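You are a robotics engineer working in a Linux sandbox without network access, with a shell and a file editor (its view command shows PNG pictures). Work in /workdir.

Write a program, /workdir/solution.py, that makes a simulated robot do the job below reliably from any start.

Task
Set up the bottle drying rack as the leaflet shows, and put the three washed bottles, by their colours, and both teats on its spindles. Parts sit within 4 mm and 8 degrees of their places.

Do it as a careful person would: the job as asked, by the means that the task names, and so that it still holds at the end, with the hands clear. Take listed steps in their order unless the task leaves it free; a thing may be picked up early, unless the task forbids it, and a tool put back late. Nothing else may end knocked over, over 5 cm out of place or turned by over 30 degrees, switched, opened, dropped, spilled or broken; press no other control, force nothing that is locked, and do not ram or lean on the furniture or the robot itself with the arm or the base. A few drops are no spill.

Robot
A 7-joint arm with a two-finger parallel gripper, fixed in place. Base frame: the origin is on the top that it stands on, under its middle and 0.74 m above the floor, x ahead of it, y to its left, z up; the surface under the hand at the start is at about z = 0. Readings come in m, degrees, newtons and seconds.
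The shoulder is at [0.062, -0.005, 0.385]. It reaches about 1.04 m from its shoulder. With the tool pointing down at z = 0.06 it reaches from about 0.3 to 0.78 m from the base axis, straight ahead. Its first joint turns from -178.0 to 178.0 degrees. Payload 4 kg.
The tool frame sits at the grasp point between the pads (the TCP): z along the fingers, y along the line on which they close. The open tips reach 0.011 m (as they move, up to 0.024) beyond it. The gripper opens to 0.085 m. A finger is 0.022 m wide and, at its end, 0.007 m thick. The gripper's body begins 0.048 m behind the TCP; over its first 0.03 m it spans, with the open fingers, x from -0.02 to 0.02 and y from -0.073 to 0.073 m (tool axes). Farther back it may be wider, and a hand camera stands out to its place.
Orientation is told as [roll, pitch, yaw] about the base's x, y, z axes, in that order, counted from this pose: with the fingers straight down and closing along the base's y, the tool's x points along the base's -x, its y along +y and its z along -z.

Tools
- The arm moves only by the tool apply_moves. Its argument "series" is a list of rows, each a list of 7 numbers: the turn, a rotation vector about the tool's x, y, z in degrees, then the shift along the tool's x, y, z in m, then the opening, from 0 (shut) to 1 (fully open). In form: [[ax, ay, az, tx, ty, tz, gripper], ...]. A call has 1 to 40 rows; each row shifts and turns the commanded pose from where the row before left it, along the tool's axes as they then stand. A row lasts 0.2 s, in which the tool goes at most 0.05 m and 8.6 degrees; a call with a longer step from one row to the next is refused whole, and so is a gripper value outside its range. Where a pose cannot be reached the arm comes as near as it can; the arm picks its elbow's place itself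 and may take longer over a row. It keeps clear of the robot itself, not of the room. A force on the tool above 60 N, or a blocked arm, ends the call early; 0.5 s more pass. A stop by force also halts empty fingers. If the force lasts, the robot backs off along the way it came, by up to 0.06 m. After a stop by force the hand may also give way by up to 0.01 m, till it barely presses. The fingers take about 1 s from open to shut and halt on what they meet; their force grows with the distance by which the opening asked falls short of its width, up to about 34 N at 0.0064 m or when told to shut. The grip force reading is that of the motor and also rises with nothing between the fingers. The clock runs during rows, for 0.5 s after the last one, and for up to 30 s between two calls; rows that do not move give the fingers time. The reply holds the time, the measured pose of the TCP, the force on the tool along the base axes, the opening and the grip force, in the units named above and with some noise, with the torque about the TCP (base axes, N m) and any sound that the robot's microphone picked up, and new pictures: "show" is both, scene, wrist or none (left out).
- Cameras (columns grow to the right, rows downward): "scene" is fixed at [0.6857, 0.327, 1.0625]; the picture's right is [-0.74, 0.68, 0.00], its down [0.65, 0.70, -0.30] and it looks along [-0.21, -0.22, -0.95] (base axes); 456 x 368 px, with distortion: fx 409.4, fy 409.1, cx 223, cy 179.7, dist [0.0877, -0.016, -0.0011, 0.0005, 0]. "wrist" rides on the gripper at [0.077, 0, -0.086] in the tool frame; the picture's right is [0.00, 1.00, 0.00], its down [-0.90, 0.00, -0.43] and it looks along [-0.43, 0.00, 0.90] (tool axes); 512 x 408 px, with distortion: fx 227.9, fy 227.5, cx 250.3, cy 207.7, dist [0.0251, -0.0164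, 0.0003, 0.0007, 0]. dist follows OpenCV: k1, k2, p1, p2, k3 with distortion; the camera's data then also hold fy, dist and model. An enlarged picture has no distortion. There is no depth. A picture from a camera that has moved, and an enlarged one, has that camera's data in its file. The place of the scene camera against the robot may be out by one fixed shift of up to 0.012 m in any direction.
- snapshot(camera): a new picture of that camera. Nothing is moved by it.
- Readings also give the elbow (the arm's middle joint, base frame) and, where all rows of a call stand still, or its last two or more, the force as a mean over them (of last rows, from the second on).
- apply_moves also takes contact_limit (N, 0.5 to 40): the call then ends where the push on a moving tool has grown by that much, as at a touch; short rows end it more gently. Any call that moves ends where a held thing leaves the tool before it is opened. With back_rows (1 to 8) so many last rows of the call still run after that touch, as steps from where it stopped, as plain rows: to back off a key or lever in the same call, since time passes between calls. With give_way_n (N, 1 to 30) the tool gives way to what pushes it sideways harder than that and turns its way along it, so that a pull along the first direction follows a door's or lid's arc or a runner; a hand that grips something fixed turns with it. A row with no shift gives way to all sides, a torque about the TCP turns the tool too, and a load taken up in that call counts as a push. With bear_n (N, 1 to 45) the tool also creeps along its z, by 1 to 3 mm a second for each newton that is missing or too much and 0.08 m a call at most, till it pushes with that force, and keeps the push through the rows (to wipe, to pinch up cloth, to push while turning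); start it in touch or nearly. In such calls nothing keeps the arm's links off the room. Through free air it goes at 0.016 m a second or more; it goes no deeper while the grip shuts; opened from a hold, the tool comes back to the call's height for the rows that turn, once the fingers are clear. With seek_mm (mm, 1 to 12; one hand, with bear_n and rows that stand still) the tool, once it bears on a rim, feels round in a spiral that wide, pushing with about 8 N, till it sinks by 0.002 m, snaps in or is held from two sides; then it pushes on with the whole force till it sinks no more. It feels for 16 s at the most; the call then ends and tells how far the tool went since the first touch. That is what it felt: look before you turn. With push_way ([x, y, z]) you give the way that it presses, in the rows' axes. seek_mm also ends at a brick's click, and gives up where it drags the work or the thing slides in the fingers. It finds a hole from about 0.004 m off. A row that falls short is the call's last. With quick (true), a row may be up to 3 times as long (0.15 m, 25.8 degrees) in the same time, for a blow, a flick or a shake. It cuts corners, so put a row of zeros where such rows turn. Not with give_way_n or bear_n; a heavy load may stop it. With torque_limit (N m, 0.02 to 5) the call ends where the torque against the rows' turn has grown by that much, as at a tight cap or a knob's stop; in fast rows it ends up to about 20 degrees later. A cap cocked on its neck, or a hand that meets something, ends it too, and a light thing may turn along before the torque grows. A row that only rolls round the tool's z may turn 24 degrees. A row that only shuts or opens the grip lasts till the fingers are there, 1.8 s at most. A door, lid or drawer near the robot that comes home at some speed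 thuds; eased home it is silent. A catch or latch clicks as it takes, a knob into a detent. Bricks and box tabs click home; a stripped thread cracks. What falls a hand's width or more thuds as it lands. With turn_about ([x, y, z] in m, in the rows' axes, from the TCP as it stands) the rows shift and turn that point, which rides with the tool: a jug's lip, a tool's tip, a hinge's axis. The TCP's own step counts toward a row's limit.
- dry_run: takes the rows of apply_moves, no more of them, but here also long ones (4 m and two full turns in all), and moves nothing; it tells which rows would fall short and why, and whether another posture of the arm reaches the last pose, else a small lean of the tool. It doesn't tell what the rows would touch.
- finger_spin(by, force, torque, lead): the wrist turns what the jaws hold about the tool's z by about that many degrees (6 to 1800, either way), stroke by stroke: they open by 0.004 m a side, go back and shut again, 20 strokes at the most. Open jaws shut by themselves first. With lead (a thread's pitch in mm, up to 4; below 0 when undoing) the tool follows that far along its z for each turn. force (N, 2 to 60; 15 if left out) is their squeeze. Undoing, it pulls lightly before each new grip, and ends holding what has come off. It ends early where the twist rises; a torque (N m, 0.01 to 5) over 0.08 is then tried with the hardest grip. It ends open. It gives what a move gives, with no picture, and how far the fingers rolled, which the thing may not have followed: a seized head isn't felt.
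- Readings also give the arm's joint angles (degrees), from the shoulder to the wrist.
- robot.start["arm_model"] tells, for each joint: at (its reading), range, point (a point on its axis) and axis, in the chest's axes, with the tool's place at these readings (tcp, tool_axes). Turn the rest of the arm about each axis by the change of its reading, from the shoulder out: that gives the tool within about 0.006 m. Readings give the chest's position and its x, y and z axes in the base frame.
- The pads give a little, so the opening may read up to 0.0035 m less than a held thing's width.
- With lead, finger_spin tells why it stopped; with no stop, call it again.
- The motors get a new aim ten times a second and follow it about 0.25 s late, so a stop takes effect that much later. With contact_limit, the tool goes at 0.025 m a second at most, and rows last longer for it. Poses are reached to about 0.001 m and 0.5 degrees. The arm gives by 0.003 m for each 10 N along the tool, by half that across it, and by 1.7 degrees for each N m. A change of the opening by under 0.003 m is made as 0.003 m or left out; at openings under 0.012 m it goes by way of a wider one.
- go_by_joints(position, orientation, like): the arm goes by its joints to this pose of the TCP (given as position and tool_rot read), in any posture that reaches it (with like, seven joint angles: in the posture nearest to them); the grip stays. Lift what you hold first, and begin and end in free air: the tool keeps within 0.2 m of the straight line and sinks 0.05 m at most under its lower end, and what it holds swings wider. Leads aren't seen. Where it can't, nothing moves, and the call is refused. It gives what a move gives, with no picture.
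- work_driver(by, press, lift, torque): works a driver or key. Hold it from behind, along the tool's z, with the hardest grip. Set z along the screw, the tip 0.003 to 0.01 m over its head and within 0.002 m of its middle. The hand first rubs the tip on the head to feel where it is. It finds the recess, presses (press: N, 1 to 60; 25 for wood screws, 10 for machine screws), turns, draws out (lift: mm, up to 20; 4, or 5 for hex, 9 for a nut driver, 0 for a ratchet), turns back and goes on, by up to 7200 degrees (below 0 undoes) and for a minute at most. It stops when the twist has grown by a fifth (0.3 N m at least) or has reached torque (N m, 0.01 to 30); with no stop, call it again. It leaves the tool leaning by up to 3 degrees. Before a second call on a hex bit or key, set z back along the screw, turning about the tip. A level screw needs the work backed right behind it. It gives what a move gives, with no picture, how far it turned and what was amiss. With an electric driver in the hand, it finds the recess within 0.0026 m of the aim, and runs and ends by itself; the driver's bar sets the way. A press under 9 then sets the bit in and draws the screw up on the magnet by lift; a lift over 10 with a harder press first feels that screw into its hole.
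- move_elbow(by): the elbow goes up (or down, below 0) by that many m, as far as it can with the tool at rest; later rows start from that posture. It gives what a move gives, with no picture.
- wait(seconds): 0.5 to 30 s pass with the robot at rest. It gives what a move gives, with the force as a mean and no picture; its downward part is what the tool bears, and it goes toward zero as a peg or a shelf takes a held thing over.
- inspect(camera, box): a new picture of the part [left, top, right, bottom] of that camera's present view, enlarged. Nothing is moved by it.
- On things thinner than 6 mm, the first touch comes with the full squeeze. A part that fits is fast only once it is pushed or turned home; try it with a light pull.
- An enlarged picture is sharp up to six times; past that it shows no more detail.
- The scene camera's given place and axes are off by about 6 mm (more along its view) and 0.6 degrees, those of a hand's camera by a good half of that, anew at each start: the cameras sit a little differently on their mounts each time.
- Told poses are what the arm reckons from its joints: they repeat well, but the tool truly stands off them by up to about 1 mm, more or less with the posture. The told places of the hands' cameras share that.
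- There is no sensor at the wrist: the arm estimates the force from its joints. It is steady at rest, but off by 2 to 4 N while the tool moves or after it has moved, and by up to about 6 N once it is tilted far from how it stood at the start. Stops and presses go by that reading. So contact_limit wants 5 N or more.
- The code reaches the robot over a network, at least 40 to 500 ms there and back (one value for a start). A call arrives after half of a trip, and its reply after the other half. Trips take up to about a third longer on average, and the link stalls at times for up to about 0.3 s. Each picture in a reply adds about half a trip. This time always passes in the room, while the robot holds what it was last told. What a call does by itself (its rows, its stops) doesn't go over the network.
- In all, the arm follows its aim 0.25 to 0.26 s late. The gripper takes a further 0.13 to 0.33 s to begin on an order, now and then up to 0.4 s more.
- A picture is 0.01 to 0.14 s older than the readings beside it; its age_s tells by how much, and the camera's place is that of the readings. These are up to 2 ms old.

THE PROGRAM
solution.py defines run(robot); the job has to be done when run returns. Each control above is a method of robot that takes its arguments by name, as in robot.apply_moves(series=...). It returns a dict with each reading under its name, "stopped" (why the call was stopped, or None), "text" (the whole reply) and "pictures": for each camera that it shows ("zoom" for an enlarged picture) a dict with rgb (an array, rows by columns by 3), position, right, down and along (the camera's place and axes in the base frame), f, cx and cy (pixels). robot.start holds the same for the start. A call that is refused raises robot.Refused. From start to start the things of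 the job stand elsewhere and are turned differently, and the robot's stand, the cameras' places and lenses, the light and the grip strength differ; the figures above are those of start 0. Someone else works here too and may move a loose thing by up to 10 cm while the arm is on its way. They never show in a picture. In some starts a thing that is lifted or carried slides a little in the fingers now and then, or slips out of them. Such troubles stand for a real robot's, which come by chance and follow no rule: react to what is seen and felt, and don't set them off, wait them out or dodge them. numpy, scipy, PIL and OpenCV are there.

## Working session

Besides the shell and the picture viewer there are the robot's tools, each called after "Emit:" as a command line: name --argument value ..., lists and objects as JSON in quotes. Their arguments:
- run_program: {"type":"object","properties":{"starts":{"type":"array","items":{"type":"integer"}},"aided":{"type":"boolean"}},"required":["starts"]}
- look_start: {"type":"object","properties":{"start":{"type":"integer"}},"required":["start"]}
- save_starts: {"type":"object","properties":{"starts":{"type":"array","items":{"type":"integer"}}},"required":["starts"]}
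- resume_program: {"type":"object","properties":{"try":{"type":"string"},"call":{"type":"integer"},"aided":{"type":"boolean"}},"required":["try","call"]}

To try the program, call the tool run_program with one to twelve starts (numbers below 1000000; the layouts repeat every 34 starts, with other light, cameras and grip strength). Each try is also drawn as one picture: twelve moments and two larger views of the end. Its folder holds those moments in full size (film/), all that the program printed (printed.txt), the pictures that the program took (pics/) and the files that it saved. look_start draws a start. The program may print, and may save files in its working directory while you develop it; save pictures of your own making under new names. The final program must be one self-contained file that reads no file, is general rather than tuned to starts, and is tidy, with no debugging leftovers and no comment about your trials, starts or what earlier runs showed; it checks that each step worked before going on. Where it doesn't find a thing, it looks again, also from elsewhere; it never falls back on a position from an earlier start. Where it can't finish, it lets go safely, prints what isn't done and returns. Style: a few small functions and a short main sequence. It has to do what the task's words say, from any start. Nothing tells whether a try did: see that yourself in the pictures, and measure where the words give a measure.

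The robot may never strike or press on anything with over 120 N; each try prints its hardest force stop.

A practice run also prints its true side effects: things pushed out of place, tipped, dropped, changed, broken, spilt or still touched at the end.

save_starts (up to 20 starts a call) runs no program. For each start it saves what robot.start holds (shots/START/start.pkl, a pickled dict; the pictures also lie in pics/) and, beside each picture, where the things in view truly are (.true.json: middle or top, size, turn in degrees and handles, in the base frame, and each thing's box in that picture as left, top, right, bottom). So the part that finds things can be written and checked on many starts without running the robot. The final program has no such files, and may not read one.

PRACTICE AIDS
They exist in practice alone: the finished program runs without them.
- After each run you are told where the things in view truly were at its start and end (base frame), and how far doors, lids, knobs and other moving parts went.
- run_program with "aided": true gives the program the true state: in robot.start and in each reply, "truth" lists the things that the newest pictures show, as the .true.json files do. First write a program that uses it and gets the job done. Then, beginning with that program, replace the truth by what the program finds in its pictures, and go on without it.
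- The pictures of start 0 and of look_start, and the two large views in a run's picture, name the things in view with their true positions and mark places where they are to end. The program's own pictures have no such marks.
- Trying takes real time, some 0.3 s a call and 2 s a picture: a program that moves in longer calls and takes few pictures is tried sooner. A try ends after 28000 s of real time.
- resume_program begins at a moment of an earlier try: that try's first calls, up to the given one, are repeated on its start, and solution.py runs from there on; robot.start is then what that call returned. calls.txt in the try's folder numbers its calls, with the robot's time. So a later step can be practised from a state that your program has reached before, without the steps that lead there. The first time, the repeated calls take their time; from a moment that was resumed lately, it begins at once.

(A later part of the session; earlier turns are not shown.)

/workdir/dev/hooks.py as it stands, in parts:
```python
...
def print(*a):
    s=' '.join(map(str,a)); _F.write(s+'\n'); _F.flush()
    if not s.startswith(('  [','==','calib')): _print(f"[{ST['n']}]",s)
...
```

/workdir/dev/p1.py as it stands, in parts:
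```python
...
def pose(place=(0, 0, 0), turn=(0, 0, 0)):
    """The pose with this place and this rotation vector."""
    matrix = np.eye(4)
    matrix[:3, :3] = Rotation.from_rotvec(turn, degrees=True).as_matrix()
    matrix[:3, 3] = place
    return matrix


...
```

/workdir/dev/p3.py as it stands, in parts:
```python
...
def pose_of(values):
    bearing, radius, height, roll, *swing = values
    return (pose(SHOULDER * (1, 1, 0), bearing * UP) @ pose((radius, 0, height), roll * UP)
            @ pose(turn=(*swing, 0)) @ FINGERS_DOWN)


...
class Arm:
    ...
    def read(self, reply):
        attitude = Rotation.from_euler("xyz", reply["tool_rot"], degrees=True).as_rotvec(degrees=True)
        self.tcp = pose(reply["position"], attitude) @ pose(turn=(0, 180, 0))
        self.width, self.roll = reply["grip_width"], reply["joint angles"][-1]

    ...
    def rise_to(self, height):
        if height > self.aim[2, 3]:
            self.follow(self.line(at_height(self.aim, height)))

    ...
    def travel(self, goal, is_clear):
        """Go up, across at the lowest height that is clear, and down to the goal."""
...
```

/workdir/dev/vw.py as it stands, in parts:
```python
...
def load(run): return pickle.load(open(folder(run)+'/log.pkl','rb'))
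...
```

Emit:
run_program --starts '[103,104,106,107,109,110,111,113,115,119,126,127]' --aided true

```text
start 103: the program ran to its end; ended at 490 s after 299 calls; force stops 0; side effects: none; picture: runs/036_start103/film.png
truly, at the start (base frame, m): white drip base middle [0.41, -0.266, 0.013], turned 8.0 degrees; green rack grate middle [0.089, -0.31, 0.022], turned 90.0 degrees; tall white spindle middle [0.609, -0.389, 0.051], turned 0.0 degrees; tall white spindle middle [0.641, -0.311, 0.051], turned -53.0 degrees; tall white spindle middle [0.609, -0.237, 0.051], turned 0.0 degrees; short purple spindle middle [0.205, -0.396, 0.028], turned 0.0 degrees; short purple spindle middle [0.205, -0.342, 0.028], turned 0.0 degrees; washed pink bottle middle [0.78, -0.328, 0.054], turned 160.0 degrees; washed blue bottle middle [0.733, -0.233, 0.058], turned -139.0 degrees; washed yellow bottle middle [0.702, -0.389, 0.058], turned 0.0 degrees; washed silicone teat middle [0.205, -0.286, 0.025], turned 0.0 degrees; washed silicone teat middle [0.205, -0.226, 0.025], turned 0.0 degrees; bottle rack leaflet middle [0.384, -0.021, 0.133], turned -3.0 degrees; washed bottle tray middle [0.657, -0.313, 0.007], turned 0.0 degrees
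truly, at the end (base frame, m): white drip base middle [0.41, -0.266, 0.013], turned 8.0 degrees; green rack grate middle [0.407, -0.257, 0.031], turned 8.0 degrees; tall white spindle middle [0.33, -0.241, 0.068], turned 112.0 degrees; tall white spindle middle [0.477, -0.221, 0.068], turned 47.0 degrees; tall white spindle middle [0.403, -0.231, 0.068], turned -81.0 degrees; short purple spindle middle [0.473, -0.282, 0.045], turned 18.0 degrees; short purple spindle middle [0.35, -0.298, 0.045], turned -51.0 degrees; washed pink bottle middle [0.328, -0.241, 0.083], turned 135.0 degrees; washed blue bottle middle [0.403, -0.231, 0.083], turned -147.0 degrees; washed yellow bottle middle [0.475, -0.222, 0.083], turned 22.0 degrees; washed silicone teat middle [0.35, -0.297, 0.081], turned -8.0 degrees; washed silicone teat middle [0.472, -0.281, 0.081], turned -7.0 degrees; bottle rack leaflet middle [0.384, -0.021, 0.133], turned -3.0 degrees; washed bottle tray middle [0.657, -0.313, 0.007], turned 0.0 degrees; grate tray middle [0.133, -0.31, 0.007], turned 0.0 degrees
[299] The rack is set up, with the bottles and teats on it.
[299] elbow minx 114 minz 495 side -78..154
[299] end t 489.2 done 11 jams teat7@262

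start 104: the program ran to its end; ended at 621 s after 290 calls; force stops 0; side effects: none; picture: runs/036_start104/film.png
truly, at the start (base frame, m): white drip base middle [0.497, -0.014, 0.013], turned 143.0 degrees; green rack grate middle [0.722, -0.213, 0.022], turned -135.0 degrees; tall white spindle middle [0.426, 0.191, 0.051], turned 135.0 degrees; tall white spindle middle [0.332, 0.19, 0.051], turned -143.0 degrees; tall white spindle middle [0.318, 0.084, 0.051], turned 135.0 degrees; short purple spindle middle [0.701, -0.07, 0.028], turned 135.0 degrees; short purple spindle middle [0.663, -0.108, 0.028], turned 135.0 degrees; washed pink bottle middle [0.22, 0.271, 0.054], turned 153.0 degrees; washed blue bottle middle [0.233, 0.163, 0.058], turned -91.0 degrees; washed yellow bottle middle [0.283, 0.361, 0.054], turned -132.0 degrees; washed silicone teat middle [0.623, -0.148, 0.025], turned 135.0 degrees; washed silicone teat middle [0.581, -0.19, 0.025], turned 135.0 degrees; bottle rack leaflet middle [0.313, -0.238, 0.133], turned 127.0 degrees; grate tray middle [0.691, -0.181, 0.007], turned 135.0 degrees
truly, at the end (base frame, m): white drip base middle [0.499, -0.016, 0.013], turned 142.0 degrees; green rack grate middle [0.493, -0.025, 0.031], turned 142.0 degrees; tall white spindle middle [0.418, -0.001, 0.068], turned 142.0 degrees; tall white spindle middle [0.476, -0.046, 0.068], turned -151.0 degrees; tall white spindle middle [0.535, -0.092, 0.068], turned 111.0 degrees; short purple spindle middle [0.464, 0.038, 0.045], turned -180.0 degrees; short purple spindle middle [0.562, -0.038, 0.045], turned -109.0 degrees; washed pink bottle middle [0.536, -0.094, 0.083], turned 25.0 degrees; washed blue bottle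 middle [0.477, -0.045, 0.083], turned -24.0 degrees; washed yellow bottle middle [0.419, -0.002, 0.083], turned -79.0 degrees; washed silicone teat middle [0.562, -0.038, 0.081], turned -146.0 degrees; washed silicone teat middle [0.464, 0.038, 0.081], turned -168.0 degrees; bottle rack leaflet middle [0.313, -0.238, 0.133], turned 127.0 degrees; washed bottle tray middle [0.338, 0.171, 0.007], turned 135.0 degrees; grate tray middle [0.691, -0.182, 0.007], turned 135.0 degrees
[290] The rack is set up, with the bottles and teats on it.
[290] elbow minx 205 minz 500 side -214..122
[290] end t 618.2 done 11 jams short10@114 short10@136 teat5@222 teat8@255

start 106: the program ran to its end; ended at 280 s after 197 calls; force stops 0; side effects: none; picture: runs/036_start106/film.png
truly, at the start (base frame, m): white drip base middle [0.407, -0.258, 0.013], turned 0.0 degrees; green rack grate middle [0.089, -0.26, 0.022], turned 90.0 degrees; tall white spindle middle [0.584, -0.336, 0.051], turned 0.0 degrees; tall white spindle middle [0.584, -0.26, 0.051], turned 0.0 degrees; tall white spindle middle [0.584, -0.184, 0.051], turned 0.0 degrees; short purple spindle middle [0.205, -0.346, 0.028], turned 0.0 degrees; short purple spindle middle [0.205, -0.292, 0.028], turned 0.0 degrees; washed pink bottle middle [0.775, -0.375, 0.054], turned 115.0 degrees; washed blue bottle middle [0.677, -0.184, 0.058], turned 0.0 degrees; washed yellow bottle middle [0.677, -0.336, 0.058], turned 0.0 degrees; washed silicone teat middle [0.205, -0.236, 0.025], turned 0.0 degrees; washed silicone teat middle [0.205, -0.176, 0.025], turned 0.0 degrees; washed bottle tray middle [0.632, -0.26, 0.007], turned 0.0 degrees; bottle rack leaflet middle [0.465, 0.014,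 0.133], turned 7.0 degrees; grate tray middle [0.133, -0.26, 0.007], turned 0.0 degrees
truly, at the end (base frame, m): white drip base middle [0.407, -0.258, 0.013], turned 0.0 degrees; green rack grate middle [0.406, -0.248, 0.031], turned -1.0 degrees; tall white spindle middle [0.333, -0.22, 0.068], turned 33.0 degrees; tall white spindle middle [0.584, -0.26, 0.051], turned 0.0 degrees; tall white spindle middle [0.584, -0.184, 0.051], turned 0.0 degrees; short purple spindle middle [0.205, -0.346, 0.028], turned 0.0 degrees; short purple spindle middle [0.205, -0.292, 0.028], turned 0.0 degrees; washed pink bottle middle [0.775, -0.375, 0.054], turned 115.0 degrees; washed blue bottle middle [0.677, -0.184, 0.058], turned 0.0 degrees; washed yellow bottle middle [0.677, -0.336, 0.058], turned 0.0 degrees; washed silicone teat middle [0.205, -0.236, 0.025], turned 0.0 degrees; washed silicone teat middle [0.205, -0.176, 0.025], turned 0.0 degrees; washed bottle tray middle [0.632, -0.26, 0.007], turned 0.0 degrees; bottle rack leaflet middle [0.465, 0.014, 0.133], turned 7.0 degrees; grate tray middle [0.133, -0.26, 0.007], turned 0.0 degrees
[19] t=41.3 STOP stopped in row 13: the arm was blocked (upper arm on something outside); the commanded pose is now the measured one [ 115.7 -289.4  199.7]
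[19] Setback: stopped in row 13: the arm was blocked (upper arm on something outside); the commanded pose is now the measured one
[65] Setback: the arm fell short
[75] Setback: the arm fell short
[85] Setback: the arm fell short
[95] Setback: the arm fell short
[105] Setback: the arm fell short
[115] Setback: the arm fell short
[125] Setback: the arm fell short
[135] Setback: the arm fell short
[145] Setback: the arm fell short
[155] Setback: the arm fell short
[165] Setback: the arm fell short
[175] Setback: the arm fell short
[185] Setback: the arm fell short
[195] Setback: the arm fell short
[197] Not done: tall spindle, tall spindle, short spindle, short spindle, pink bottle, blue bottle, yellow bottle, teat, teat
[197] elbow minx -175 minz 348 side -286..34
[197] end t 280.0 done 2 jams

start 107: the program ran to its end; ended at 600 s after 303 calls; force stops 0; side effects: none; picture: runs/036_start107/film.png
truly, at the start (base frame, m): white drip base middle [0.442, -0.249, 0.013], turned 0.0 degrees; green rack grate middle [0.139, -0.26, 0.022], turned 90.0 degrees; tall white spindle middle [0.634, -0.336, 0.051], turned 0.0 degrees; tall white spindle middle [0.662, -0.262, 0.051], turned -176.0 degrees; tall white spindle middle [0.666, -0.169, 0.051], turned -126.0 degrees; short purple spindle middle [0.255, -0.346, 0.028], turned 0.0 degrees; short purple spindle middle [0.255, -0.292, 0.028], turned 0.0 degrees; washed pink bottle middle [0.849, -0.265, 0.054], turned -125.0 degrees; washed blue bottle middle [0.754, -0.172, 0.058], turned -1.0 degrees; washed yellow bottle middle [0.727, -0.336, 0.058], turned 0.0 degrees; washed silicone teat middle [0.255, -0.236, 0.025], turned 0.0 degrees; washed silicone teat middle [0.255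, -0.176, 0.025], turned 0.0 degrees; washed bottle tray middle [0.682, -0.26, 0.007], turned 0.0 degrees; grate tray middle [0.183, -0.26, 0.007], turned 0.0 degrees; bottle rack leaflet middle [0.342, 0.03, 0.133], turned -3.0 degrees
truly, at the end (base frame, m): white drip base middle [0.442, -0.248, 0.013], turned 0.0 degrees; green rack grate middle [0.442, -0.237, 0.031], turned 0.0 degrees; tall white spindle middle [0.368, -0.21, 0.068], turned 45.0 degrees; tall white spindle middle [0.516, -0.21, 0.068], turned -86.0 degrees; tall white spindle middle [0.442, -0.21, 0.068], turned 99.0 degrees; short purple spindle middle [0.503, -0.27, 0.045], turned 14.0 degrees; washed pink bottle middle [0.367, -0.209, 0.083], turned -79.0 degrees; washed blue bottle middle [0.441, -0.209, 0.083], turned -15.0 degrees; washed yellow bottle middle [0.516, -0.209, 0.083], turned 0.0 degrees; washed silicone teat middle [0.504, -0.269, 0.081], turned -15.0 degrees; washed silicone teat middle [0.38, -0.268, 0.081], turned -119.0 degrees; bottle rack leaflet middle [0.342, 0.03, 0.133], turned -3.0 degrees; washed bottle tray middle [0.682, -0.26, 0.007], turned 0.0 degrees; grate tray middle [0.183, -0.26, 0.007], turned 0.0 degrees
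[303] The rack is set up, with the bottles and teats on it.
[303] elbow minx 77 minz 492 side -165..80
[303] end t 597.4 done 11 jams teat8@239

start 109: the program ran to its end; ended at 582 s after 290 calls; force stops 0; side effects: none; picture: runs/036_start109/film.png
truly, at the start (base frame, m): white drip base middle [0.39, -0.213, 0.013], turned -5.0 degrees; green rack grate middle [0.089, -0.26, 0.022], turned 90.0 degrees; tall white spindle middle [0.584, -0.336, 0.051], turned 0.0 degrees; tall white spindle middle [0.621, -0.256, 0.051], turned 93.0 degrees; tall white spindle middle [0.584, -0.184, 0.051], turned 0.0 degrees; short purple spindle middle [0.205, -0.346, 0.028], turned 0.0 degrees; short purple spindle middle [0.205, -0.292, 0.028], turned 0.0 degrees; washed pink bottle middle [0.808, -0.292, 0.054], turned -13.0 degrees; washed blue bottle middle [0.677, -0.184, 0.058], turned 0.0 degrees; washed yellow bottle middle [0.677, -0.336, 0.058], turned 0.0 degrees; washed silicone teat middle [0.205, -0.236, 0.025], turned 0.0 degrees; washed silicone teat middle [0.205, -0.176, 0.025], turned 0.0 degrees; bottle rack leaflet middle [0.457, 0.042, 0.133], turned 13.0 degrees; washed bottle tray middle [0.632, -0.26, 0.007], turned 0.0 degrees
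truly, at the end (base frame, m): white drip base middle [0.39, -0.213, 0.013], turned -5.0 degrees; green rack grate middle [0.39, -0.204, 0.031], turned -5.0 degrees; tall white spindle middle [0.319, -0.171, 0.068], turned 40.0 degrees; tall white spindle middle [0.466, -0.185, 0.068], turned -152.0 degrees; tall white spindle middle [0.392, -0.178, 0.068], turned 102.0 degrees; short purple spindle middle [0.448, -0.243, 0.045], turned 7.0 degrees; washed pink bottle middle [0.319, -0.17, 0.083], turned 27.0 degrees; washed blue bottle middle [0.391, -0.179, 0.083], turned -20.0 degrees; washed yellow bottle middle [0.465, -0.186, 0.083], turned 10.0 degrees; washed silicone teat middle [0.325, -0.232, 0.081], turned -6.0 degrees; washed silicone teat middle [0.448, -0.244, 0.081], turned -21.0 degrees; bottle rack leaflet middle [0.457, 0.042, 0.133], turned 13.0 degrees; washed bottle tray middle [0.632, -0.26, 0.007], turned 0.0 degrees; grate tray middle [0.133, -0.26, 0.007], turned 0.0 degrees
[290] The rack is set up, with the bottles and teats on it.
[290] elbow minx 145 minz 529 side -71..131
[290] end t 579.9 done 11 jams teat7@236

start 110: the program ran to its end; ended at 497 s after 324 calls; force stops 0; side effects: none; picture: runs/036_start110/film.png
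truly, at the start (base frame, m): white drip base middle [0.442, -0.303, 0.013], turned 4.0 degrees; green rack grate middle [0.139, -0.31, 0.022], turned 90.0 degrees; tall white spindle middle [0.634, -0.386, 0.051], turned 0.0 degrees; tall white spindle middle [0.658, -0.299, 0.051], turned 164.0 degrees; tall white spindle middle [0.648, -0.221, 0.051], turned 116.0 degrees; short purple spindle middle [0.255, -0.396, 0.028], turned 0.0 degrees; short purple spindle middle [0.255, -0.342, 0.028], turned 0.0 degrees; washed pink bottle middle [0.727, -0.31, 0.058], turned 0.0 degrees; washed blue bottle middle [0.758, -0.219, 0.058], turned -151.0 degrees; washed yellow bottle middle [0.804, -0.417, 0.054], turned 63.0 degrees; washed silicone teat middle [0.255, -0.286, 0.025], turned 0.0 degrees; washed silicone teat middle [0.255, -0.226, 0.025], turned 0.0 degrees; bottle rack leaflet middle [0.52, -0.042, 0.133], turned -8.0 degrees; washed bottle tray middle [0.682, -0.31, 0.007], turned 0.0 degrees
truly, at the end (base frame, m): white drip base middle [0.442, -0.304, 0.013], turned 4.0 degrees; green rack grate middle [0.44, -0.295, 0.031], turned 4.0 degrees; tall white spindle middle [0.365, -0.273, 0.068], turned -10.0 degrees; tall white spindle middle [0.439, -0.268, 0.068], turned -71.0 degrees; tall white spindle middle [0.513, -0.263, 0.068], turned -166.0 degrees; short purple spindle middle [0.504, -0.324, 0.045], turned 14.0 degrees; washed pink bottle middle [0.365, -0.275, 0.083], turned -41.0 degrees; washed blue bottle middle [0.438, -0.27, 0.083], turned -147.0 degrees; washed yellow bottle middle [0.512, -0.265, 0.083], turned 53.0 degrees; washed silicone teat middle [0.38, -0.332, 0.081], turned -26.0 degrees; washed silicone teat middle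 [0.503, -0.324, 0.081], turned -23.0 degrees; bottle rack leaflet middle [0.52, -0.042, 0.133], turned -8.0 degrees; washed bottle tray middle [0.682, -0.31, 0.007], turned 0.0 degrees; grate tray middle [0.183, -0.31, 0.007], turned 0.0 degrees
[251] Setback: the teat has been moved
[324] The rack is set up, with the bottles and teats on it.
[324] elbow minx 104 minz 502 side -159..129
[324] end t 496.4 done 11 jams teat7@287

start 111: the program ran to its end; ended at 457 s after 277 calls; force stops 0; side effects: none; picture: runs/036_start111/film.png
truly, at the start (base frame, m): white drip base middle [0.392, -0.277, 0.013], turned 5.0 degrees; green rack grate middle [0.089, -0.31, 0.022], turned 90.0 degrees; tall white spindle middle [0.625, -0.378, 0.051], turned 10.0 degrees; tall white spindle middle [0.612, -0.303, 0.051], turned 10.0 degrees; tall white spindle middle [0.599, -0.228, 0.051], turned 10.0 degrees; short purple spindle middle [0.205, -0.396, 0.028], turned 0.0 degrees; short purple spindle middle [0.205, -0.342, 0.028], turned 0.0 degrees; washed pink bottle middle [0.704, -0.287, 0.058], turned 10.0 degrees; washed blue bottle middle [0.691, -0.212, 0.058], turned 10.0 degrees; washed yellow bottle middle [0.717, -0.362, 0.058], turned 10.0 degrees; washed silicone teat middle [0.205, -0.286, 0.025], turned 0.0 degrees; washed silicone teat middle [0.205, -0.226, 0.025], turned 0.0 degrees; grate tray middle [0.133, -0.31, 0.007], turned 0.0 degrees
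truly, at the end (base frame, m): white drip base middle [0.392, -0.277, 0.013], turned 5.0 degrees; green rack grate middle [0.392, -0.266, 0.031], turned 5.0 degrees; tall white spindle middle [0.317, -0.245, 0.068], turned 44.0 degrees; tall white spindle middle [0.39, -0.239, 0.068], turned 60.0 degrees; tall white spindle middle [0.464, -0.232, 0.068], turned 58.0 degrees; short purple spindle middle [0.457, -0.294, 0.045], turned 30.0 degrees; short purple spindle middle [0.334, -0.304, 0.045], turned -56.0 degrees; washed pink bottle middle [0.318, -0.244, 0.083], turned -38.0 degrees; washed blue bottle middle [0.39, -0.237, 0.083], turned -16.0 degrees; washed yellow bottle middle [0.464, -0.231, 0.083], turned 15.0 degrees; washed silicone teat middle [0.334, -0.302, 0.081], turned -10.0 degrees; washed silicone teat middle [0.457, -0.292, 0.081], turned -11.0 degrees; bottle rack leaflet middle [0.389, -0.002, 0.133], turned 12.0 degrees; grate tray middle [0.133, -0.31, 0.007], turned 0.0 degrees; washed bottle tray middle [0.66, -0.294, 0.007], turned 10.0 degrees
[277] The rack is set up, with the bottles and teats on it.
[277] elbow minx 25 minz 502 side -215..30
[277] end t 456.1 done 11 jams

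start 113: the program ran to its end; ended at 553 s after 298 calls; force stops 0; side effects: none; picture: runs/036_start113/film.png
truly, at the start (base frame, m): white drip base middle [0.494, -0.013, 0.013], turned 129.0 degrees; green rack grate middle [0.722, -0.213, 0.022], turned -135.0 degrees; tall white spindle middle [0.426, 0.191, 0.051], turned 135.0 degrees; tall white spindle middle [0.372, 0.137, 0.051], turned 135.0 degrees; tall white spindle middle [0.318, 0.084, 0.051], turned 135.0 degrees; short purple spindle middle [0.701, -0.07, 0.028], turned 135.0 degrees; short purple spindle middle [0.663, -0.108, 0.028], turned 135.0 degrees; washed pink bottle middle [0.306, 0.203, 0.058], turned 135.0 degrees; washed blue bottle middle [0.17, 0.242, 0.054], turned -166.0 degrees; washed yellow bottle middle [0.287, 0.293, 0.054], turned 55.0 degrees; washed silicone teat middle [0.623, -0.148, 0.025], turned 135.0 degrees; washed silicone teat middle [0.581, -0.19, 0.025], turned 135.0 degrees; grate tray middle [0.691, -0.181, 0.007], turned 135.0 degrees; bottle rack leaflet middle [0.292, -0.261, 0.133], turned 136.0 degrees
truly, at the end (base frame, m): white drip base middle [0.501, -0.009, 0.013], turned 129.0 degrees; green rack grate middle [0.493, -0.013, 0.031], turned 129.0 degrees; tall white spindle middle [0.472, -0.03, 0.068], turned 91.0 degrees; tall white spindle middle [0.426, 0.027, 0.068], turned 143.0 degrees; tall white spindle middle [0.519, -0.088, 0.068], turned 157.0 degrees; short purple spindle middle [0.48, 0.056, 0.045], turned -140.0 degrees; short purple spindle middle [0.558, -0.041, 0.045], turned -128.0 degrees; washed pink bottle middle [0.52, -0.088, 0.083], turned 159.0 degrees; washed blue bottle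 middle [0.474, -0.029, 0.083], turned -67.0 degrees; washed yellow bottle middle [0.426, 0.028, 0.083], turned 110.0 degrees; washed silicone teat middle [0.559, -0.041, 0.081], turned -157.0 degrees; washed silicone teat middle [0.481, 0.057, 0.081], turned -171.0 degrees; washed bottle tray middle [0.338, 0.171, 0.007], turned 135.0 degrees; grate tray middle [0.691, -0.181, 0.007], turned 135.0 degrees; bottle rack leaflet middle [0.292, -0.261, 0.133], turned 136.0 degrees
[298] The rack is set up, with the bottles and teats on it.
[298] elbow minx 97 minz 467 side -154..104
[298] end t 551.8 done 11 jams tall12@51 tall12@73 tall12@97 short11@121 blue6@186

start 115: the program ran to its end; ended at 451 s after 297 calls; force stops 0; side effects: none; picture: runs/036_start115/film.png
truly, at the start (base frame, m): white drip base middle [0.495, -0.082, 0.013], turned 135.0 degrees; green rack grate middle [0.722, -0.284, 0.022], turned -135.0 degrees; tall white spindle middle [0.426, 0.12, 0.051], turned 135.0 degrees; tall white spindle middle [0.372, 0.066, 0.051], turned 135.0 degrees; tall white spindle middle [0.318, 0.013, 0.051], turned 135.0 degrees; short purple spindle middle [0.701, -0.141, 0.028], turned 135.0 degrees; short purple spindle middle [0.663, -0.179, 0.028], turned 135.0 degrees; washed pink bottle middle [0.306, 0.132, 0.058], turned 135.0 degrees; washed blue bottle middle [0.245, 0.069, 0.058], turned -138.0 degrees; washed yellow bottle middle [0.262, 0.231, 0.054], turned 24.0 degrees; washed silicone teat middle [0.623, -0.218, 0.025], turned 135.0 degrees; washed silicone teat middle [0.581, -0.261, 0.025], turned 135.0 degrees; bottle rack leaflet middle [0.408, -0.346, 0.133], turned 128.0 degrees; grate tray middle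 [0.691, -0.252, 0.007], turned 135.0 degrees
truly, at the end (base frame, m): white drip base middle [0.495, -0.082, 0.013], turned 135.0 degrees; green rack grate middle [0.486, -0.089, 0.031], turned 135.0 degrees; tall white spindle middle [0.467, -0.108, 0.068], turned 150.0 degrees; tall white spindle middle [0.414, -0.056, 0.068], turned 164.0 degrees; tall white spindle middle [0.519, -0.16, 0.068], turned 150.0 degrees; short purple spindle middle [0.553, -0.11, 0.045], turned 119.0 degrees; short purple spindle middle [0.466, -0.021, 0.045], turned -150.0 degrees; washed pink bottle middle [0.518, -0.16, 0.083], turned 88.0 degrees; washed blue bottle middle [0.465, -0.108, 0.083], turned -64.0 degrees; washed yellow bottle middle [0.415, -0.057, 0.083], turned 85.0 degrees; washed silicone teat middle [0.552, -0.111, 0.081], turned -149.0 degrees; washed silicone teat middle [0.465, -0.022, 0.081], turned -180.0 degrees; bottle rack leaflet middle [0.408, -0.346, 0.133], turned 128.0 degrees; washed bottle tray middle [0.338, 0.1, 0.007], turned 135.0 degrees; grate tray middle [0.691, -0.253, 0.007], turned 135.0 degrees
[297] The rack is set up, with the bottles and teats on it.
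[297] elbow minx 191 minz 468 side -176..103
[297] end t 450.3 done 11 jams

start 119: the program ran to its end; ended at 531 s after 282 calls; force stops 0; side effects: none; picture: runs/036_start119/film.png
truly, at the start (base frame, m): white drip base middle [0.421, 0.078, 0.013], turned -46.0 degrees; green rack grate middle [0.282, -0.156, 0.022], turned 135.0 degrees; tall white spindle middle [0.686, 0.14, 0.051], turned 45.0 degrees; tall white spindle middle [0.632, 0.194, 0.051], turned 45.0 degrees; tall white spindle middle [0.578, 0.248, 0.051], turned 45.0 degrees; short purple spindle middle [0.425, -0.135, 0.028], turned 45.0 degrees; short purple spindle middle [0.387, -0.097, 0.028], turned 45.0 degrees; washed pink bottle middle [0.698, 0.26, 0.058], turned 45.0 degrees; washed blue bottle middle [0.635, 0.303, 0.058], turned 138.0 degrees; washed yellow bottle middle [0.833, 0.296, 0.054], turned -20.0 degrees; washed silicone teat middle [0.347, -0.057, 0.025], turned 45.0 degrees; washed silicone teat middle [0.305, -0.015, 0.025], turned 45.0 degrees; bottle rack leaflet middle [0.328, 0.331, 0.133], turned 41.0 degrees; washed bottle tray middle [0.666, 0.228, 0.007], turned 45.0 degrees
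truly, at the end (base frame, m): white drip base middle [0.421, 0.08, 0.013], turned -46.0 degrees; green rack grate middle [0.428, 0.086, 0.031], turned -46.0 degrees; tall white spindle middle [0.499, 0.051, 0.068], turned 45.0 degrees; tall white spindle middle [0.396, 0.157, 0.068], turned 179.0 degrees; tall white spindle middle [0.448, 0.104, 0.068], turned 152.0 degrees; short purple spindle middle [0.448, 0.018, 0.045], turned -55.0 degrees; short purple spindle middle [0.361, 0.107, 0.045], turned -34.0 degrees; washed pink bottle middle [0.397, 0.157, 0.083], turned 90.0 degrees; washed blue bottle middle [0.449, 0.104, 0.083], turned 90.0 degrees; washed yellow bottle middle [0.501, 0.051, 0.083], turned -53.0 degrees; washed silicone teat middle [0.361, 0.106, 0.081], turned -66.0 degrees; washed silicone teat middle [0.448, 0.018, 0.081], turned -61.0 degrees; bottle rack leaflet middle [0.328, 0.331, 0.133], turned 41.0 degrees; grate tray middle [0.313, -0.125, 0.007], turned 45.0 degrees; washed bottle tray middle [0.666, 0.228, 0.007], turned 45.0 degrees
[282] The rack is set up, with the bottles and teats on it.
[282] elbow minx 126 minz 497 side -78..109
[282] end t 524.5 done 11 jams teat6@235 teat7@261

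start 126: the program ran to its end; ended at 597 s after 320 calls; force stops 0; side effects: none; picture: runs/036_start126/film.png
truly, at the start (base frame, m): white drip base middle [0.49, -0.188, 0.013], turned 1.0 degrees; green rack grate middle [0.189, -0.21, 0.022], turned 90.0 degrees; tall white spindle middle [0.684, -0.286, 0.051], turned 0.0 degrees; tall white spindle middle [0.684, -0.21, 0.051], turned 0.0 degrees; tall white spindle middle [0.684, -0.134, 0.051], turned 0.0 degrees; short purple spindle middle [0.305, -0.296, 0.028], turned 0.0 degrees; short purple spindle middle [0.305, -0.242, 0.028], turned 0.0 degrees; washed pink bottle middle [0.911, -0.176, 0.054], turned -60.0 degrees; washed blue bottle middle [0.774, -0.152, 0.058], turned -125.0 degrees; washed yellow bottle middle [0.777, -0.286, 0.058], turned 0.0 degrees; washed silicone teat middle [0.305, -0.186, 0.025], turned 0.0 degrees; washed silicone teat middle [0.305, -0.126, 0.025], turned 0.0 degrees; bottle rack leaflet middle [0.519, 0.044, 0.133], turned -2.0 degrees
truly, at the end (base frame, m): white drip base middle [0.496, -0.194, 0.013], turned 0.0 degrees; green rack grate middle [0.497, -0.185, 0.031], turned 0.0 degrees; tall white spindle middle [0.571, -0.158, 0.068], turned 61.0 degrees; tall white spindle middle [0.423, -0.159, 0.068], turned 117.0 degrees; tall white spindle middle [0.498, -0.158, 0.068], turned 76.0 degrees; short purple spindle middle [0.56, -0.218, 0.045], turned -9.0 degrees; short purple spindle middle [0.435, -0.218, 0.045], turned -61.0 degrees; washed pink bottle middle [0.424, -0.16, 0.083], turned -42.0 degrees; washed blue bottle middle [0.499, -0.159, 0.083], turned -123.0 degrees; washed yellow bottle middle [0.573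, -0.159, 0.083], turned -1.0 degrees; washed silicone teat middle [0.435, -0.219, 0.081], turned -30.0 degrees; washed silicone teat middle [0.56, -0.218, 0.081], turned -14.0 degrees; bottle rack leaflet middle [0.519, 0.044, 0.133], turned -2.0 degrees; washed bottle tray middle [0.732, -0.21, 0.007], turned 0.0 degrees; grate tray middle [0.233, -0.21, 0.007], turned 0.0 degrees
[320] The rack is set up, with the bottles and teats on it.
[320] elbow minx 49 minz 478 side -121..144
[320] end t 596.2 done 11 jams grate7@30 tall12@55 tall11@80 tall11@102 short9@145 teat7@283

start 127: the program ran to its end; ended at 687 s after 394 calls; force stops 0; side effects: none; picture: runs/036_start127/film.png
truly, at the start (base frame, m): white drip base middle [0.44, -0.26, 0.013], turned 0.0 degrees; green rack grate middle [0.139, -0.26, 0.022], turned 90.0 degrees; tall white spindle middle [0.634, -0.336, 0.051], turned 0.0 degrees; tall white spindle middle [0.634, -0.26, 0.051], turned 0.0 degrees; tall white spindle middle [0.71, -0.17, 0.051], turned -8.0 degrees; short purple spindle middle [0.255, -0.346, 0.028], turned 0.0 degrees; short purple spindle middle [0.255, -0.292, 0.028], turned 0.0 degrees; washed pink bottle middle [0.727, -0.26, 0.058], turned 0.0 degrees; washed blue bottle middle [0.824, -0.184, 0.054], turned 99.0 degrees; washed yellow bottle middle [0.823, -0.359, 0.054], turned -167.0 degrees; washed silicone teat middle [0.255, -0.236, 0.025], turned 0.0 degrees; washed silicone teat middle [0.255, -0.176, 0.025], turned 0.0 degrees; grate tray middle [0.183, -0.26, 0.007], turned 0.0 degrees
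truly, at the end (base frame, m): white drip base middle [0.438, -0.261, 0.013], turned 1.0 degrees; green rack grate middle [0.437, -0.252, 0.031], turned 1.0 degrees; tall white spindle middle [0.362, -0.227, 0.068], turned 1.0 degrees; tall white spindle middle [0.437, -0.226, 0.068], turned 62.0 degrees; tall white spindle middle [0.511, -0.225, 0.068], turned -96.0 degrees; short purple spindle middle [0.499, -0.284, 0.045], turned -2.0 degrees; short purple spindle middle [0.375, -0.286, 0.045], turned -103.0 degrees; washed pink bottle middle [0.36, -0.227, 0.083], turned -27.0 degrees; washed blue bottle middle [0.436, -0.228, 0.083], turned 71.0 degrees; washed yellow bottle middle [0.51, -0.226, 0.083], turned -166.0 degrees; washed silicone teat middle [0.375, -0.285, 0.081], turned -34.0 degrees; washed silicone teat middle [0.498, -0.284, 0.081], turned 2.0 degrees; washed bottle tray middle [0.684, -0.262, 0.007], turned 0.0 degrees; grate tray middle [0.183, -0.26, 0.007], turned 0.0 degrees; bottle rack leaflet middle [0.473, 0.081, 0.133], turned 1.0 degrees
[276] Setback: the teat does not go home
[394] The rack is set up, with the bottles and teats on it.
[394] elbow minx 44 minz 491 side -220..68
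[394] end t 686.3 done 11 jams tall13@72 teat9@252 teat8@254 teat7@260 teat7@262 teat7@267 teat7@269 teat7@274 teat7@276 teat9@317 teat10@346
```

```bash
cd /workdir && python3 - <<'E'
import numpy as np
np.set_printoptions(precision=0,suppress=True,linewidth=200)
E=np.load('/workdir/runs/036_start106/elb.npy'); print(E[(E[:,0]<86)])
import pickle
S=pickle.load(open('shots/4/start.pkl','rb')); print(S['joint angles'],S['position'],S['elbow']); 
for j in S['arm_model']['joints'] if 'joints' in S['arm_model'] else [S['arm_model']]: print(j)
E
grep -n "lower left\|Setback" runs/036_start106/dev.txt | head -12 | cut -c1-170
```

```text
[[   2.  243.  -65.  758.   34.  356. -202.  149.  -18.   27.   17.  110.  -11.   44. -131.]
 [   5.  263. -146.  723.  -27.  381. -215.   88.  -34.   37.   -7.  107.    7.   37.  -57.]
 [   8.  167. -222.  726.  -96.  342. -301.  149.  -63.   36.  -33.   99.   24.   52.   29.]
 [  11.  136. -293.  678. -169.  314. -278.   89.  -74.   47.  -50.  109.   48.   49.   97.]
 [  14.   40. -325.  651. -200.  198. -289.   43.  -92.   51.  -54.  124. -109.  -83.    4.]
 [  15.   35. -333.  642. -191.  198. -335.   35.  -93.   53.  -51.  117. -116.  -86.    1.]
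 [  18.   34. -332.  642. -191.  198. -335.   35.  -93.   53.  -51.  117. -116.  -86.    1.]
 [  19. -156. -249.  647. -269.   66. -269.  124. -129.   52.  -86.  133. -113.  -64.   71.]
 [  20. -156. -249.  647. -269.   66. -269.  124. -129.   52.  -86.  133. -113.  -64.   71.]
 [  21. -156. -249.  647. -269.   66. -269.  124. -129.   52.  -86.  133. -113.  -64.   71.]
 [  22. -156. -249.  647. -269.   66. -269.  124. -129.   52.  -86.  133. -113.  -64.   71.]
 [  23.  130. -392.  522. -279.  348. -247.  107.  -78.   72.  -88.  107. -107.  -83.  162.]
 [  25. -175. -277.  598. -283.   60. -314.  111. -129.   60.  -86.  126. -123.  -71.  101.]
 [  28. -175. -277.  597. -283.   61. -314.  111. -128.   60.  -86.  126. -123.  -71.  101.]
 [  29. -162. -334.  513. -282.   61. -315.   -6. -122.   73.  -69.  129. -102.  -63.   91.]
 [  31. -162. -336.  509. -282.   61. -315.  -11. -122.   74.  -68.  129. -101.  -63.   91.]
 [  32. -159. -345.  485. -280.   61. -316.  -40. -121.   77.  -65.  129.  -96.  -62.   89.]
 [  33. -159. -345.  485. -280.   61. -315.  -40. -121.   77.  -65.  129.  -96.  -62.   89.]
 [  34.  184. -290.  663. -128.  265. -247.    1.  -66.   49.  -32.  122. -109.  -18.  -24.]
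 [  37.  177. -317.  636. -147.  291. -280.   -8.  -69.   54.  -36.  114. -114.  -24.  -16.]
 [  38.  178. -317.  635. -148.  294. -280.   -8.  -68.   54.  -37.  114. -115.  -25.  -15.]
 [  39.  178. -317.  635. -148.  294. -280.   -8.  -68.   54.  -37.  114. -115.  -25.  -15.]
 [  40.  192. -319.  625. -139.  292. -280.  -27.  -66.   56.  -33.  114. -111.  -21.  -18.]
 [  41.  192. -319.  625. -139.  292. -281.  -27.  -66.   56.  -33.  114. -111.  -21.  -19.]
 [  42.  154. -310.  654. -160.  293. -280.   27.  -72.   51.  -42.  114. -120.  -29.  -11.]
 [  45.  271. -327.  545. -162.  522. -333.  114.  -56.   68.  -65.   62. -121.  -81.   92.]
 [  48.  271. -327.  545. -162.  522. -334.  114.  -56.   68.  -65.   62. -121.  -81.   92.]
 [  49.  277. -341.  503. -171.  525. -335.   57.  -56.   74.  -67.   63. -115.  -78.  111.]
 [  51.  278. -341.  500. -170.  526. -335.   51.  -56.   75.  -67.   63. -115.  -77.  111.]
 [  52.  282. -345.  478. -171.  525. -335.   11.  -56.   78.  -65.   64. -113.  -74.  110.]
 [  53.  282. -345.  478. -171.  525. -335.   11.  -56.   78.  -65.   64. -113.  -74.  110.]
 [  54.   57. -343.  629. -268.  273. -221.  157.  -89.   55.  -88.  117. -121.  -73.  119.]
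 [  56.   91. -374.  575. -272.  274. -220.   63.  -84.   64.  -76.  123. -106.  -65.  110.]
 [  59.   97. -378.  567. -272.  271. -217.   46.  -83.   65.  -73.  124. -103.  -63.  108.]
 [  60.  103. -383.  553. -272.  271. -218.   29.  -82.   67.  -71.  124. -100.  -62.  106.]
 [  61.  103. -383.  553. -272.  271. -218.   29.  -82.   67.  -71.  124. -100.  -62.  106.]
 [  62.   75. -359.  604. -271.  270. -217.  102.  -86.   60.  -80.  122. -112.  -67.  113.]
 [  65.  255. -371.  348. -242.  420. -213.  115.  -60.   96. -117.   98.  -87. -117.  176.]
 [  66.  255. -371.  348. -243.  420. -213.  116.  -60.   96. -117.   98.  -87. -117.  176.]
 [  67.  255. -371.  348. -243.  420. -213.  116.  -60.   96. -117.   98.  -87. -117.  176.]
 [  68.  255. -371.  348. -243.  420. -213.  115.  -60.   96. -117.   98.  -87. -117.  176.]
 [  69.  145. -410.  430. -285.  345. -246.  108.  -76.   85. -103.  107.  -99. -100.  157.]
 [  75.  215. -391.  369. -256.  397. -237.  115.  -66.   93. -113.   99.  -91. -113.  175.]
 [  76.  215. -391.  370. -257.  397. -236.  114.  -66.   93. -113.  100.  -91. -113.  175.]
 [  77.  215. -391.  370. -257.  397. -236.  114.  -66.   93. -113.  100.  -91. -113.  175.]
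 [  78.  215. -391.  370. -257.  397. -236.  114.  -66.   93. -113.  100.  -91. -113.  175.]
 [  79.  142. -409.  442. -286.  347. -247.  108.  -77.   83. -101.  107. -100.  -98.  158.]
 [  85.  224. -386.  351. -247.  398. -238.  115.  -65.   95. -117.   99.  -89. -117.  176.]]
[-62.0, 20.4, 3.3, 93.0, -1.3, 66.5, -114.4] [0.2502, -0.3931, 0.3444] [0.124, -0.1329, 0.779]
{'at': [-61.99, 20.45, 3.33, 93.0, -1.33, 66.48, -114.39], 'range': [[-175.0, 175.0], [-126.0, 126.0], [-175.0, 175.0], [2.0, 145.0], [-175.0, 175.0], [-117.0, 117.0], [-175.0, 175.0]], 'point': [[0.06, 0.0, -0.1283], [0.0553, -0.0025, 0.0], [0.0841, -0.0704, 0.1972], [0.1244, -0.1326, 0.3942], [0.2092, -0.3041, 0.3112], [0.2495, -0.3926, 0.2691], [0.25, -0.3928, 0.1017]], 'axis': [[0.0, 0.0, 1.0], [0.8828, 0.4697, 0.0], [-0.1641, 0.3084, -0.937], [0.9069, 0.4208, -0.0203], [-0.3789, 0.8358, 0.3973], [0.911, 0.4125, 0.001], [-0.0018, 0.0014, 1.0]], 'slides': [False, False, False, False, False, False, False], 'tcp': [0.2502, -0.393, -0.0404], 'tool_axes': [[-1.0, 0.0005, -0.0018], [0.0005, 1.0, -0.0014], [0.0018, -0.0014, -1.0]]}
10:Setback: stopped in row 13: the arm was blocked (upper arm on something outside); the commanded pose is now the measured one
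18:  [32] lower left -1.3 F [0.8, 0.7, -1.7] stop False stance [-76.8 269.   39.6 -13.    0.1  10. ] j7 89.1
23:  [40] lower left 2.2 F [1.9, 3.2, 2.0] stop False stance [ -39.2  445.1   52.2 -141.     0.1    9.8] j7 -18.5
30:  [52] lower left -1.7 F [2.0, 2.0, 0.3] stop False stance [-32.6 621.6  86.  -35.6  -0.3   0.1] j7 110.3
36:  [60] lower left 4.8 F [-0.5, 0.5, 0.0] stop True stance [-38.9 349.5 104.4   1.   -0.1  -0.4] j7 106.0
41:Setback: the arm fell short
51:Setback: the arm fell short
60:Setback: the arm fell short
69:Setback: the arm fell short
78:Setback: the arm fell short
87:Setback: the arm fell short
96:Setback: the arm fell short
```

View /workdir/runs/036_start106/film.png

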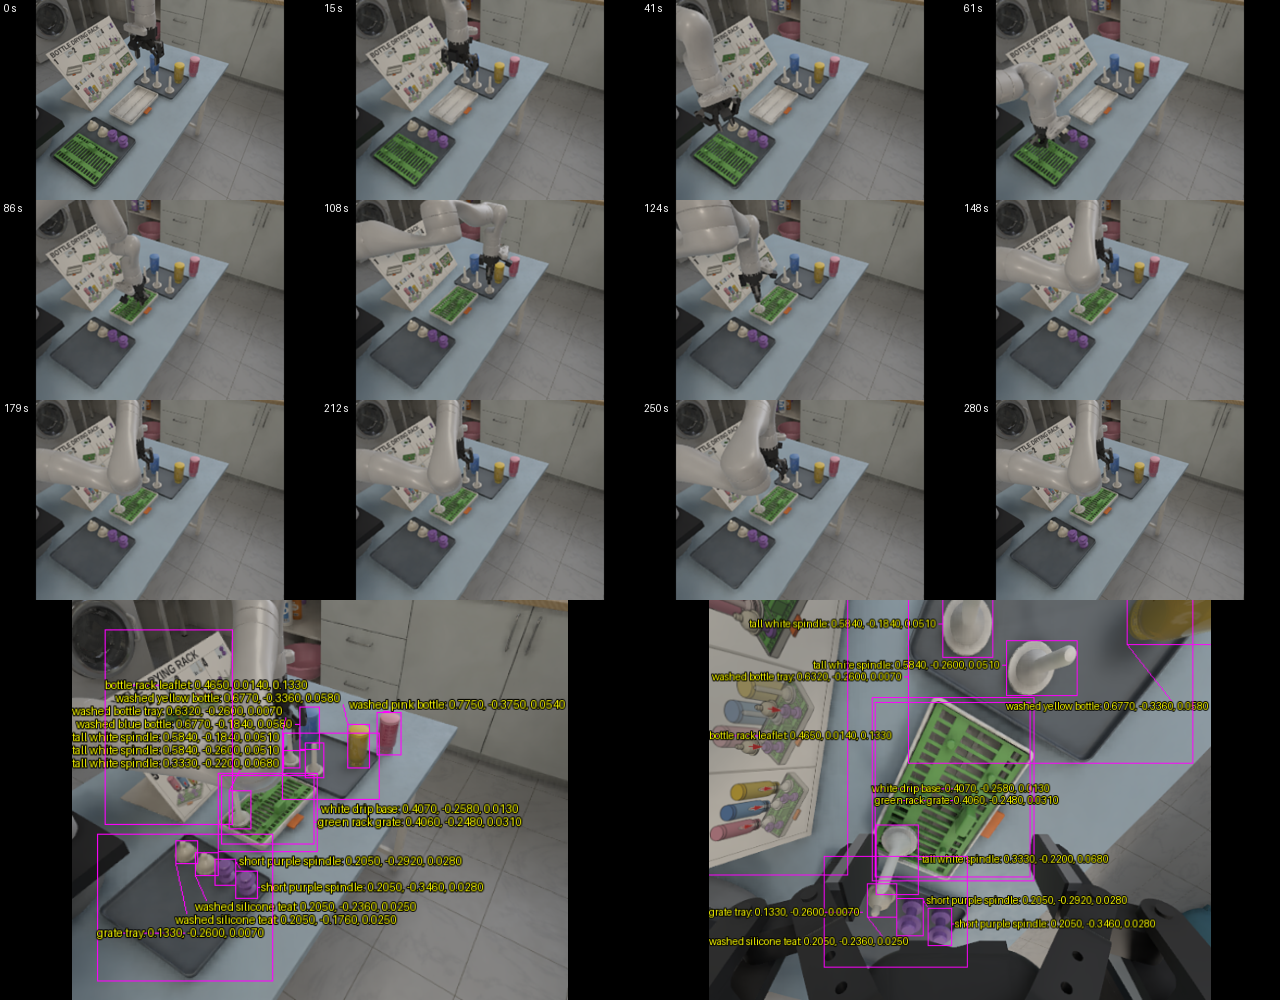

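```bash
cd /workdir && python3 - <<'E'
import numpy as np,glob
np.set_printoptions(precision=0,suppress=True,linewidth=200)
for f in sorted(glob.glob('runs/03[26]_*/elb.npy')):
    E=np.load(f); J=E[:,8:]; print(f[5:17],J.min(0),J.max(0))
E
sed -n 1,12p runs/036_start106/dev.txt | cut -c1-170
cat > /tmp/t.py <<'E'

def run(robot):
    arm=Arm(robot)
    def show(tag,r): print(tag,r.get('time'),np.round(r['joint angles']),np.round(np.array(r['elbow'])*1e3),np.round(np.array(r['position'])*1e3,1),r['tool_rot'],r.get('stopped'))
    show('start',robot.start)
    r=robot.move_elbow(by=0.3); show('elbow',r); print(r['text'][:500]); arm.read(r); arm.aim=arm.tcp
    arm.rise_to(.42); r=robot.wait(seconds=.5); show('risen',r)
    goal=pose_of([-45,.45,.42,0,0,0])
    e=Rotation.from_matrix((goal@pose(turn=(0,180,0)))[:3,:3]).as_euler('xyz',degrees=True)
    r=robot.go_by_joints(position=goal[:3,3].tolist(),orientation=e.tolist(),like=[-45,20,0,80,0,80,0]); show('joints',r); print(r['text'][:400]); arm.read(r); arm.aim=arm.tcp
    for roll in (-135,135,-170,170):
        arm.travel(pose_of([-60,.35,.2,roll,0,0]),lambda t:True); r=robot.wait(seconds=.5); show('roll',r)
        r=robot.move_elbow(by=0.3); show('elbow',r); arm.read(r); print(np.round((arm.tcp-arm.aim)[:3,3]*1e3,1),r['text'][:100].split('\n')[0])
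E
cat dev/p1.py dev/p2.py dev/p3.py /tmp/t.py > solution.py
```

```text
032_start14/ [-100.   18.  -71.   33.  -12.   -7. -148.] [-15.  74.  14. 142.  65.  82.  85.]
032_start18/ [ -72.   18.  -43.   36.  -46.   -8. -124.] [ -4.  72.  46. 142.  41.  79. 105.]
032_start19/ [ -67.   19.  -31.   36.  -71.  -12. -117.] [  4.  74.  46. 141.  30.  79. 114.]
032_start20/ [-22.  20.  -6.  26. -62.  -2. -97.] [ 61.  76.  78. 142.   6.  77. 136.]
032_start21/ [ -45.   22.  -71.   34.   -6.    2. -140.] [ 54.  78.   7. 140.  66.  75.  90.]
032_start22/ [ -94.   18.  -58.   32.  -24.   -4. -137.] [-18.  75.  25. 139.  55.  76.  91.]
032_start23/ [ -71.   18.  -42.   33.  -47.   -8. -125.] [ -1.  73.  45. 141.  41.  81. 104.]
032_start3/e [ -67.   26.  -23.   32.  -54.   -3. -112.] [ -9.  80.  62. 128.  22.  81. 123.]
036_start103 [ -79.   19.  -24.   33.  -55.   -7. -111.] [  2.  75.  52. 140.  24.  76. 120.]
036_start104 [ -47.   20.  -63.   30.  -36.    1. -140.] [ 51.  74.  43. 140.  58.  78.  92.]
036_start106 [-129.   27. -117.   62. -123. -118. -131.] [-18.  96.  17. 133.  48.  52. 176.]
036_start107 [ -80.   19.  -49.   34.  -38.   -9. -129.] [-12.  75.  29. 142.  47.  72. 100.]
036_start109 [ -74.   15.  -22.   48.  -94.   -4. -113.] [  9.  70.  48. 139.  23.  70. 120.]
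036_start110 [ -73.   20.  -48.   32.  -38.   -6. -127.] [-11.  74.  44. 135.  45.  81. 103.]
036_start111 [ -99.   16.  -63.   32.  -11.   -5. -140.] [-26.  74.  13. 140.  59.  79.  89.]
036_start113 [ -36.   18.  -44.   33.  -31.    1. -118.] [ 77.  78.  37. 141.  40.  74. 112.]
036_start115 [ -51.   19.  -52.   27.  -32.   -1. -132.] [ 43.  79.  37. 142.  51.  80.  97.]
036_start119 [ -25.   16.  -25.   37.  -54.   -3. -114.] [ 60.  74.  48. 136.  47.  80. 118.]
036_start126 [ -91.   20.  -42.   37.  -42.   -6. -120.] [  7.  77.  49. 139.  40.  79. 124.]
036_start127 [ -93.   18.  -65.   37.  -22.  -13. -141.] [-13.  76.  25. 141.  60.  80.  98.]
  [4] calibrate     drip base     sup 1.00 moved [ 1.8 -1.5 -3.8] err [-0.7 -0.6 -4.4] lean 0.4/0 yaw -0.1
  [7] calibrate     drip base     sup 1.00 moved [-0.1  1.4 -4.2] err [ 1.7  0.  -4.8] lean 0.4/0 yaw -0.2
  [10] calibrate     drip base     sup 1.00 moved [-0.3 -0.8 -4.2] err [ 1.6  2.3 -4.6] lean 0.2/0 yaw -0.2
  [13] calibrate     drip base     sup 1.00 moved [ 1.5 -1.3 -4.5] err [-0.9  1.8 -4.9] lean 0.2/0 yaw -0.2
calib [0.17, 3.88, -3.0, 0.21, 0.28, -0.23, 2.08, -3.5, 0.18] std 0.21
== grate t=21.4 call 13
  [17] measure_loose grate         sup 1.00 moved [0.  1.3 1.4] err [-1.   0.8 -0.6] lean 0.0/0 yaw 0.2
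  [18] grip 28.5 0.0
t=41.3 STOP stopped in row 13: the arm was blocked (upper arm on something outside); the commanded pose is now the measured one [ 115.7 -289.4  199.7]
Setback: stopped in row 13: the arm was blocked (upper arm on something outside); the commanded pose is now the measured one
  [20] grip 28.5 0.1
  [21] grip 42.2 0.1
```

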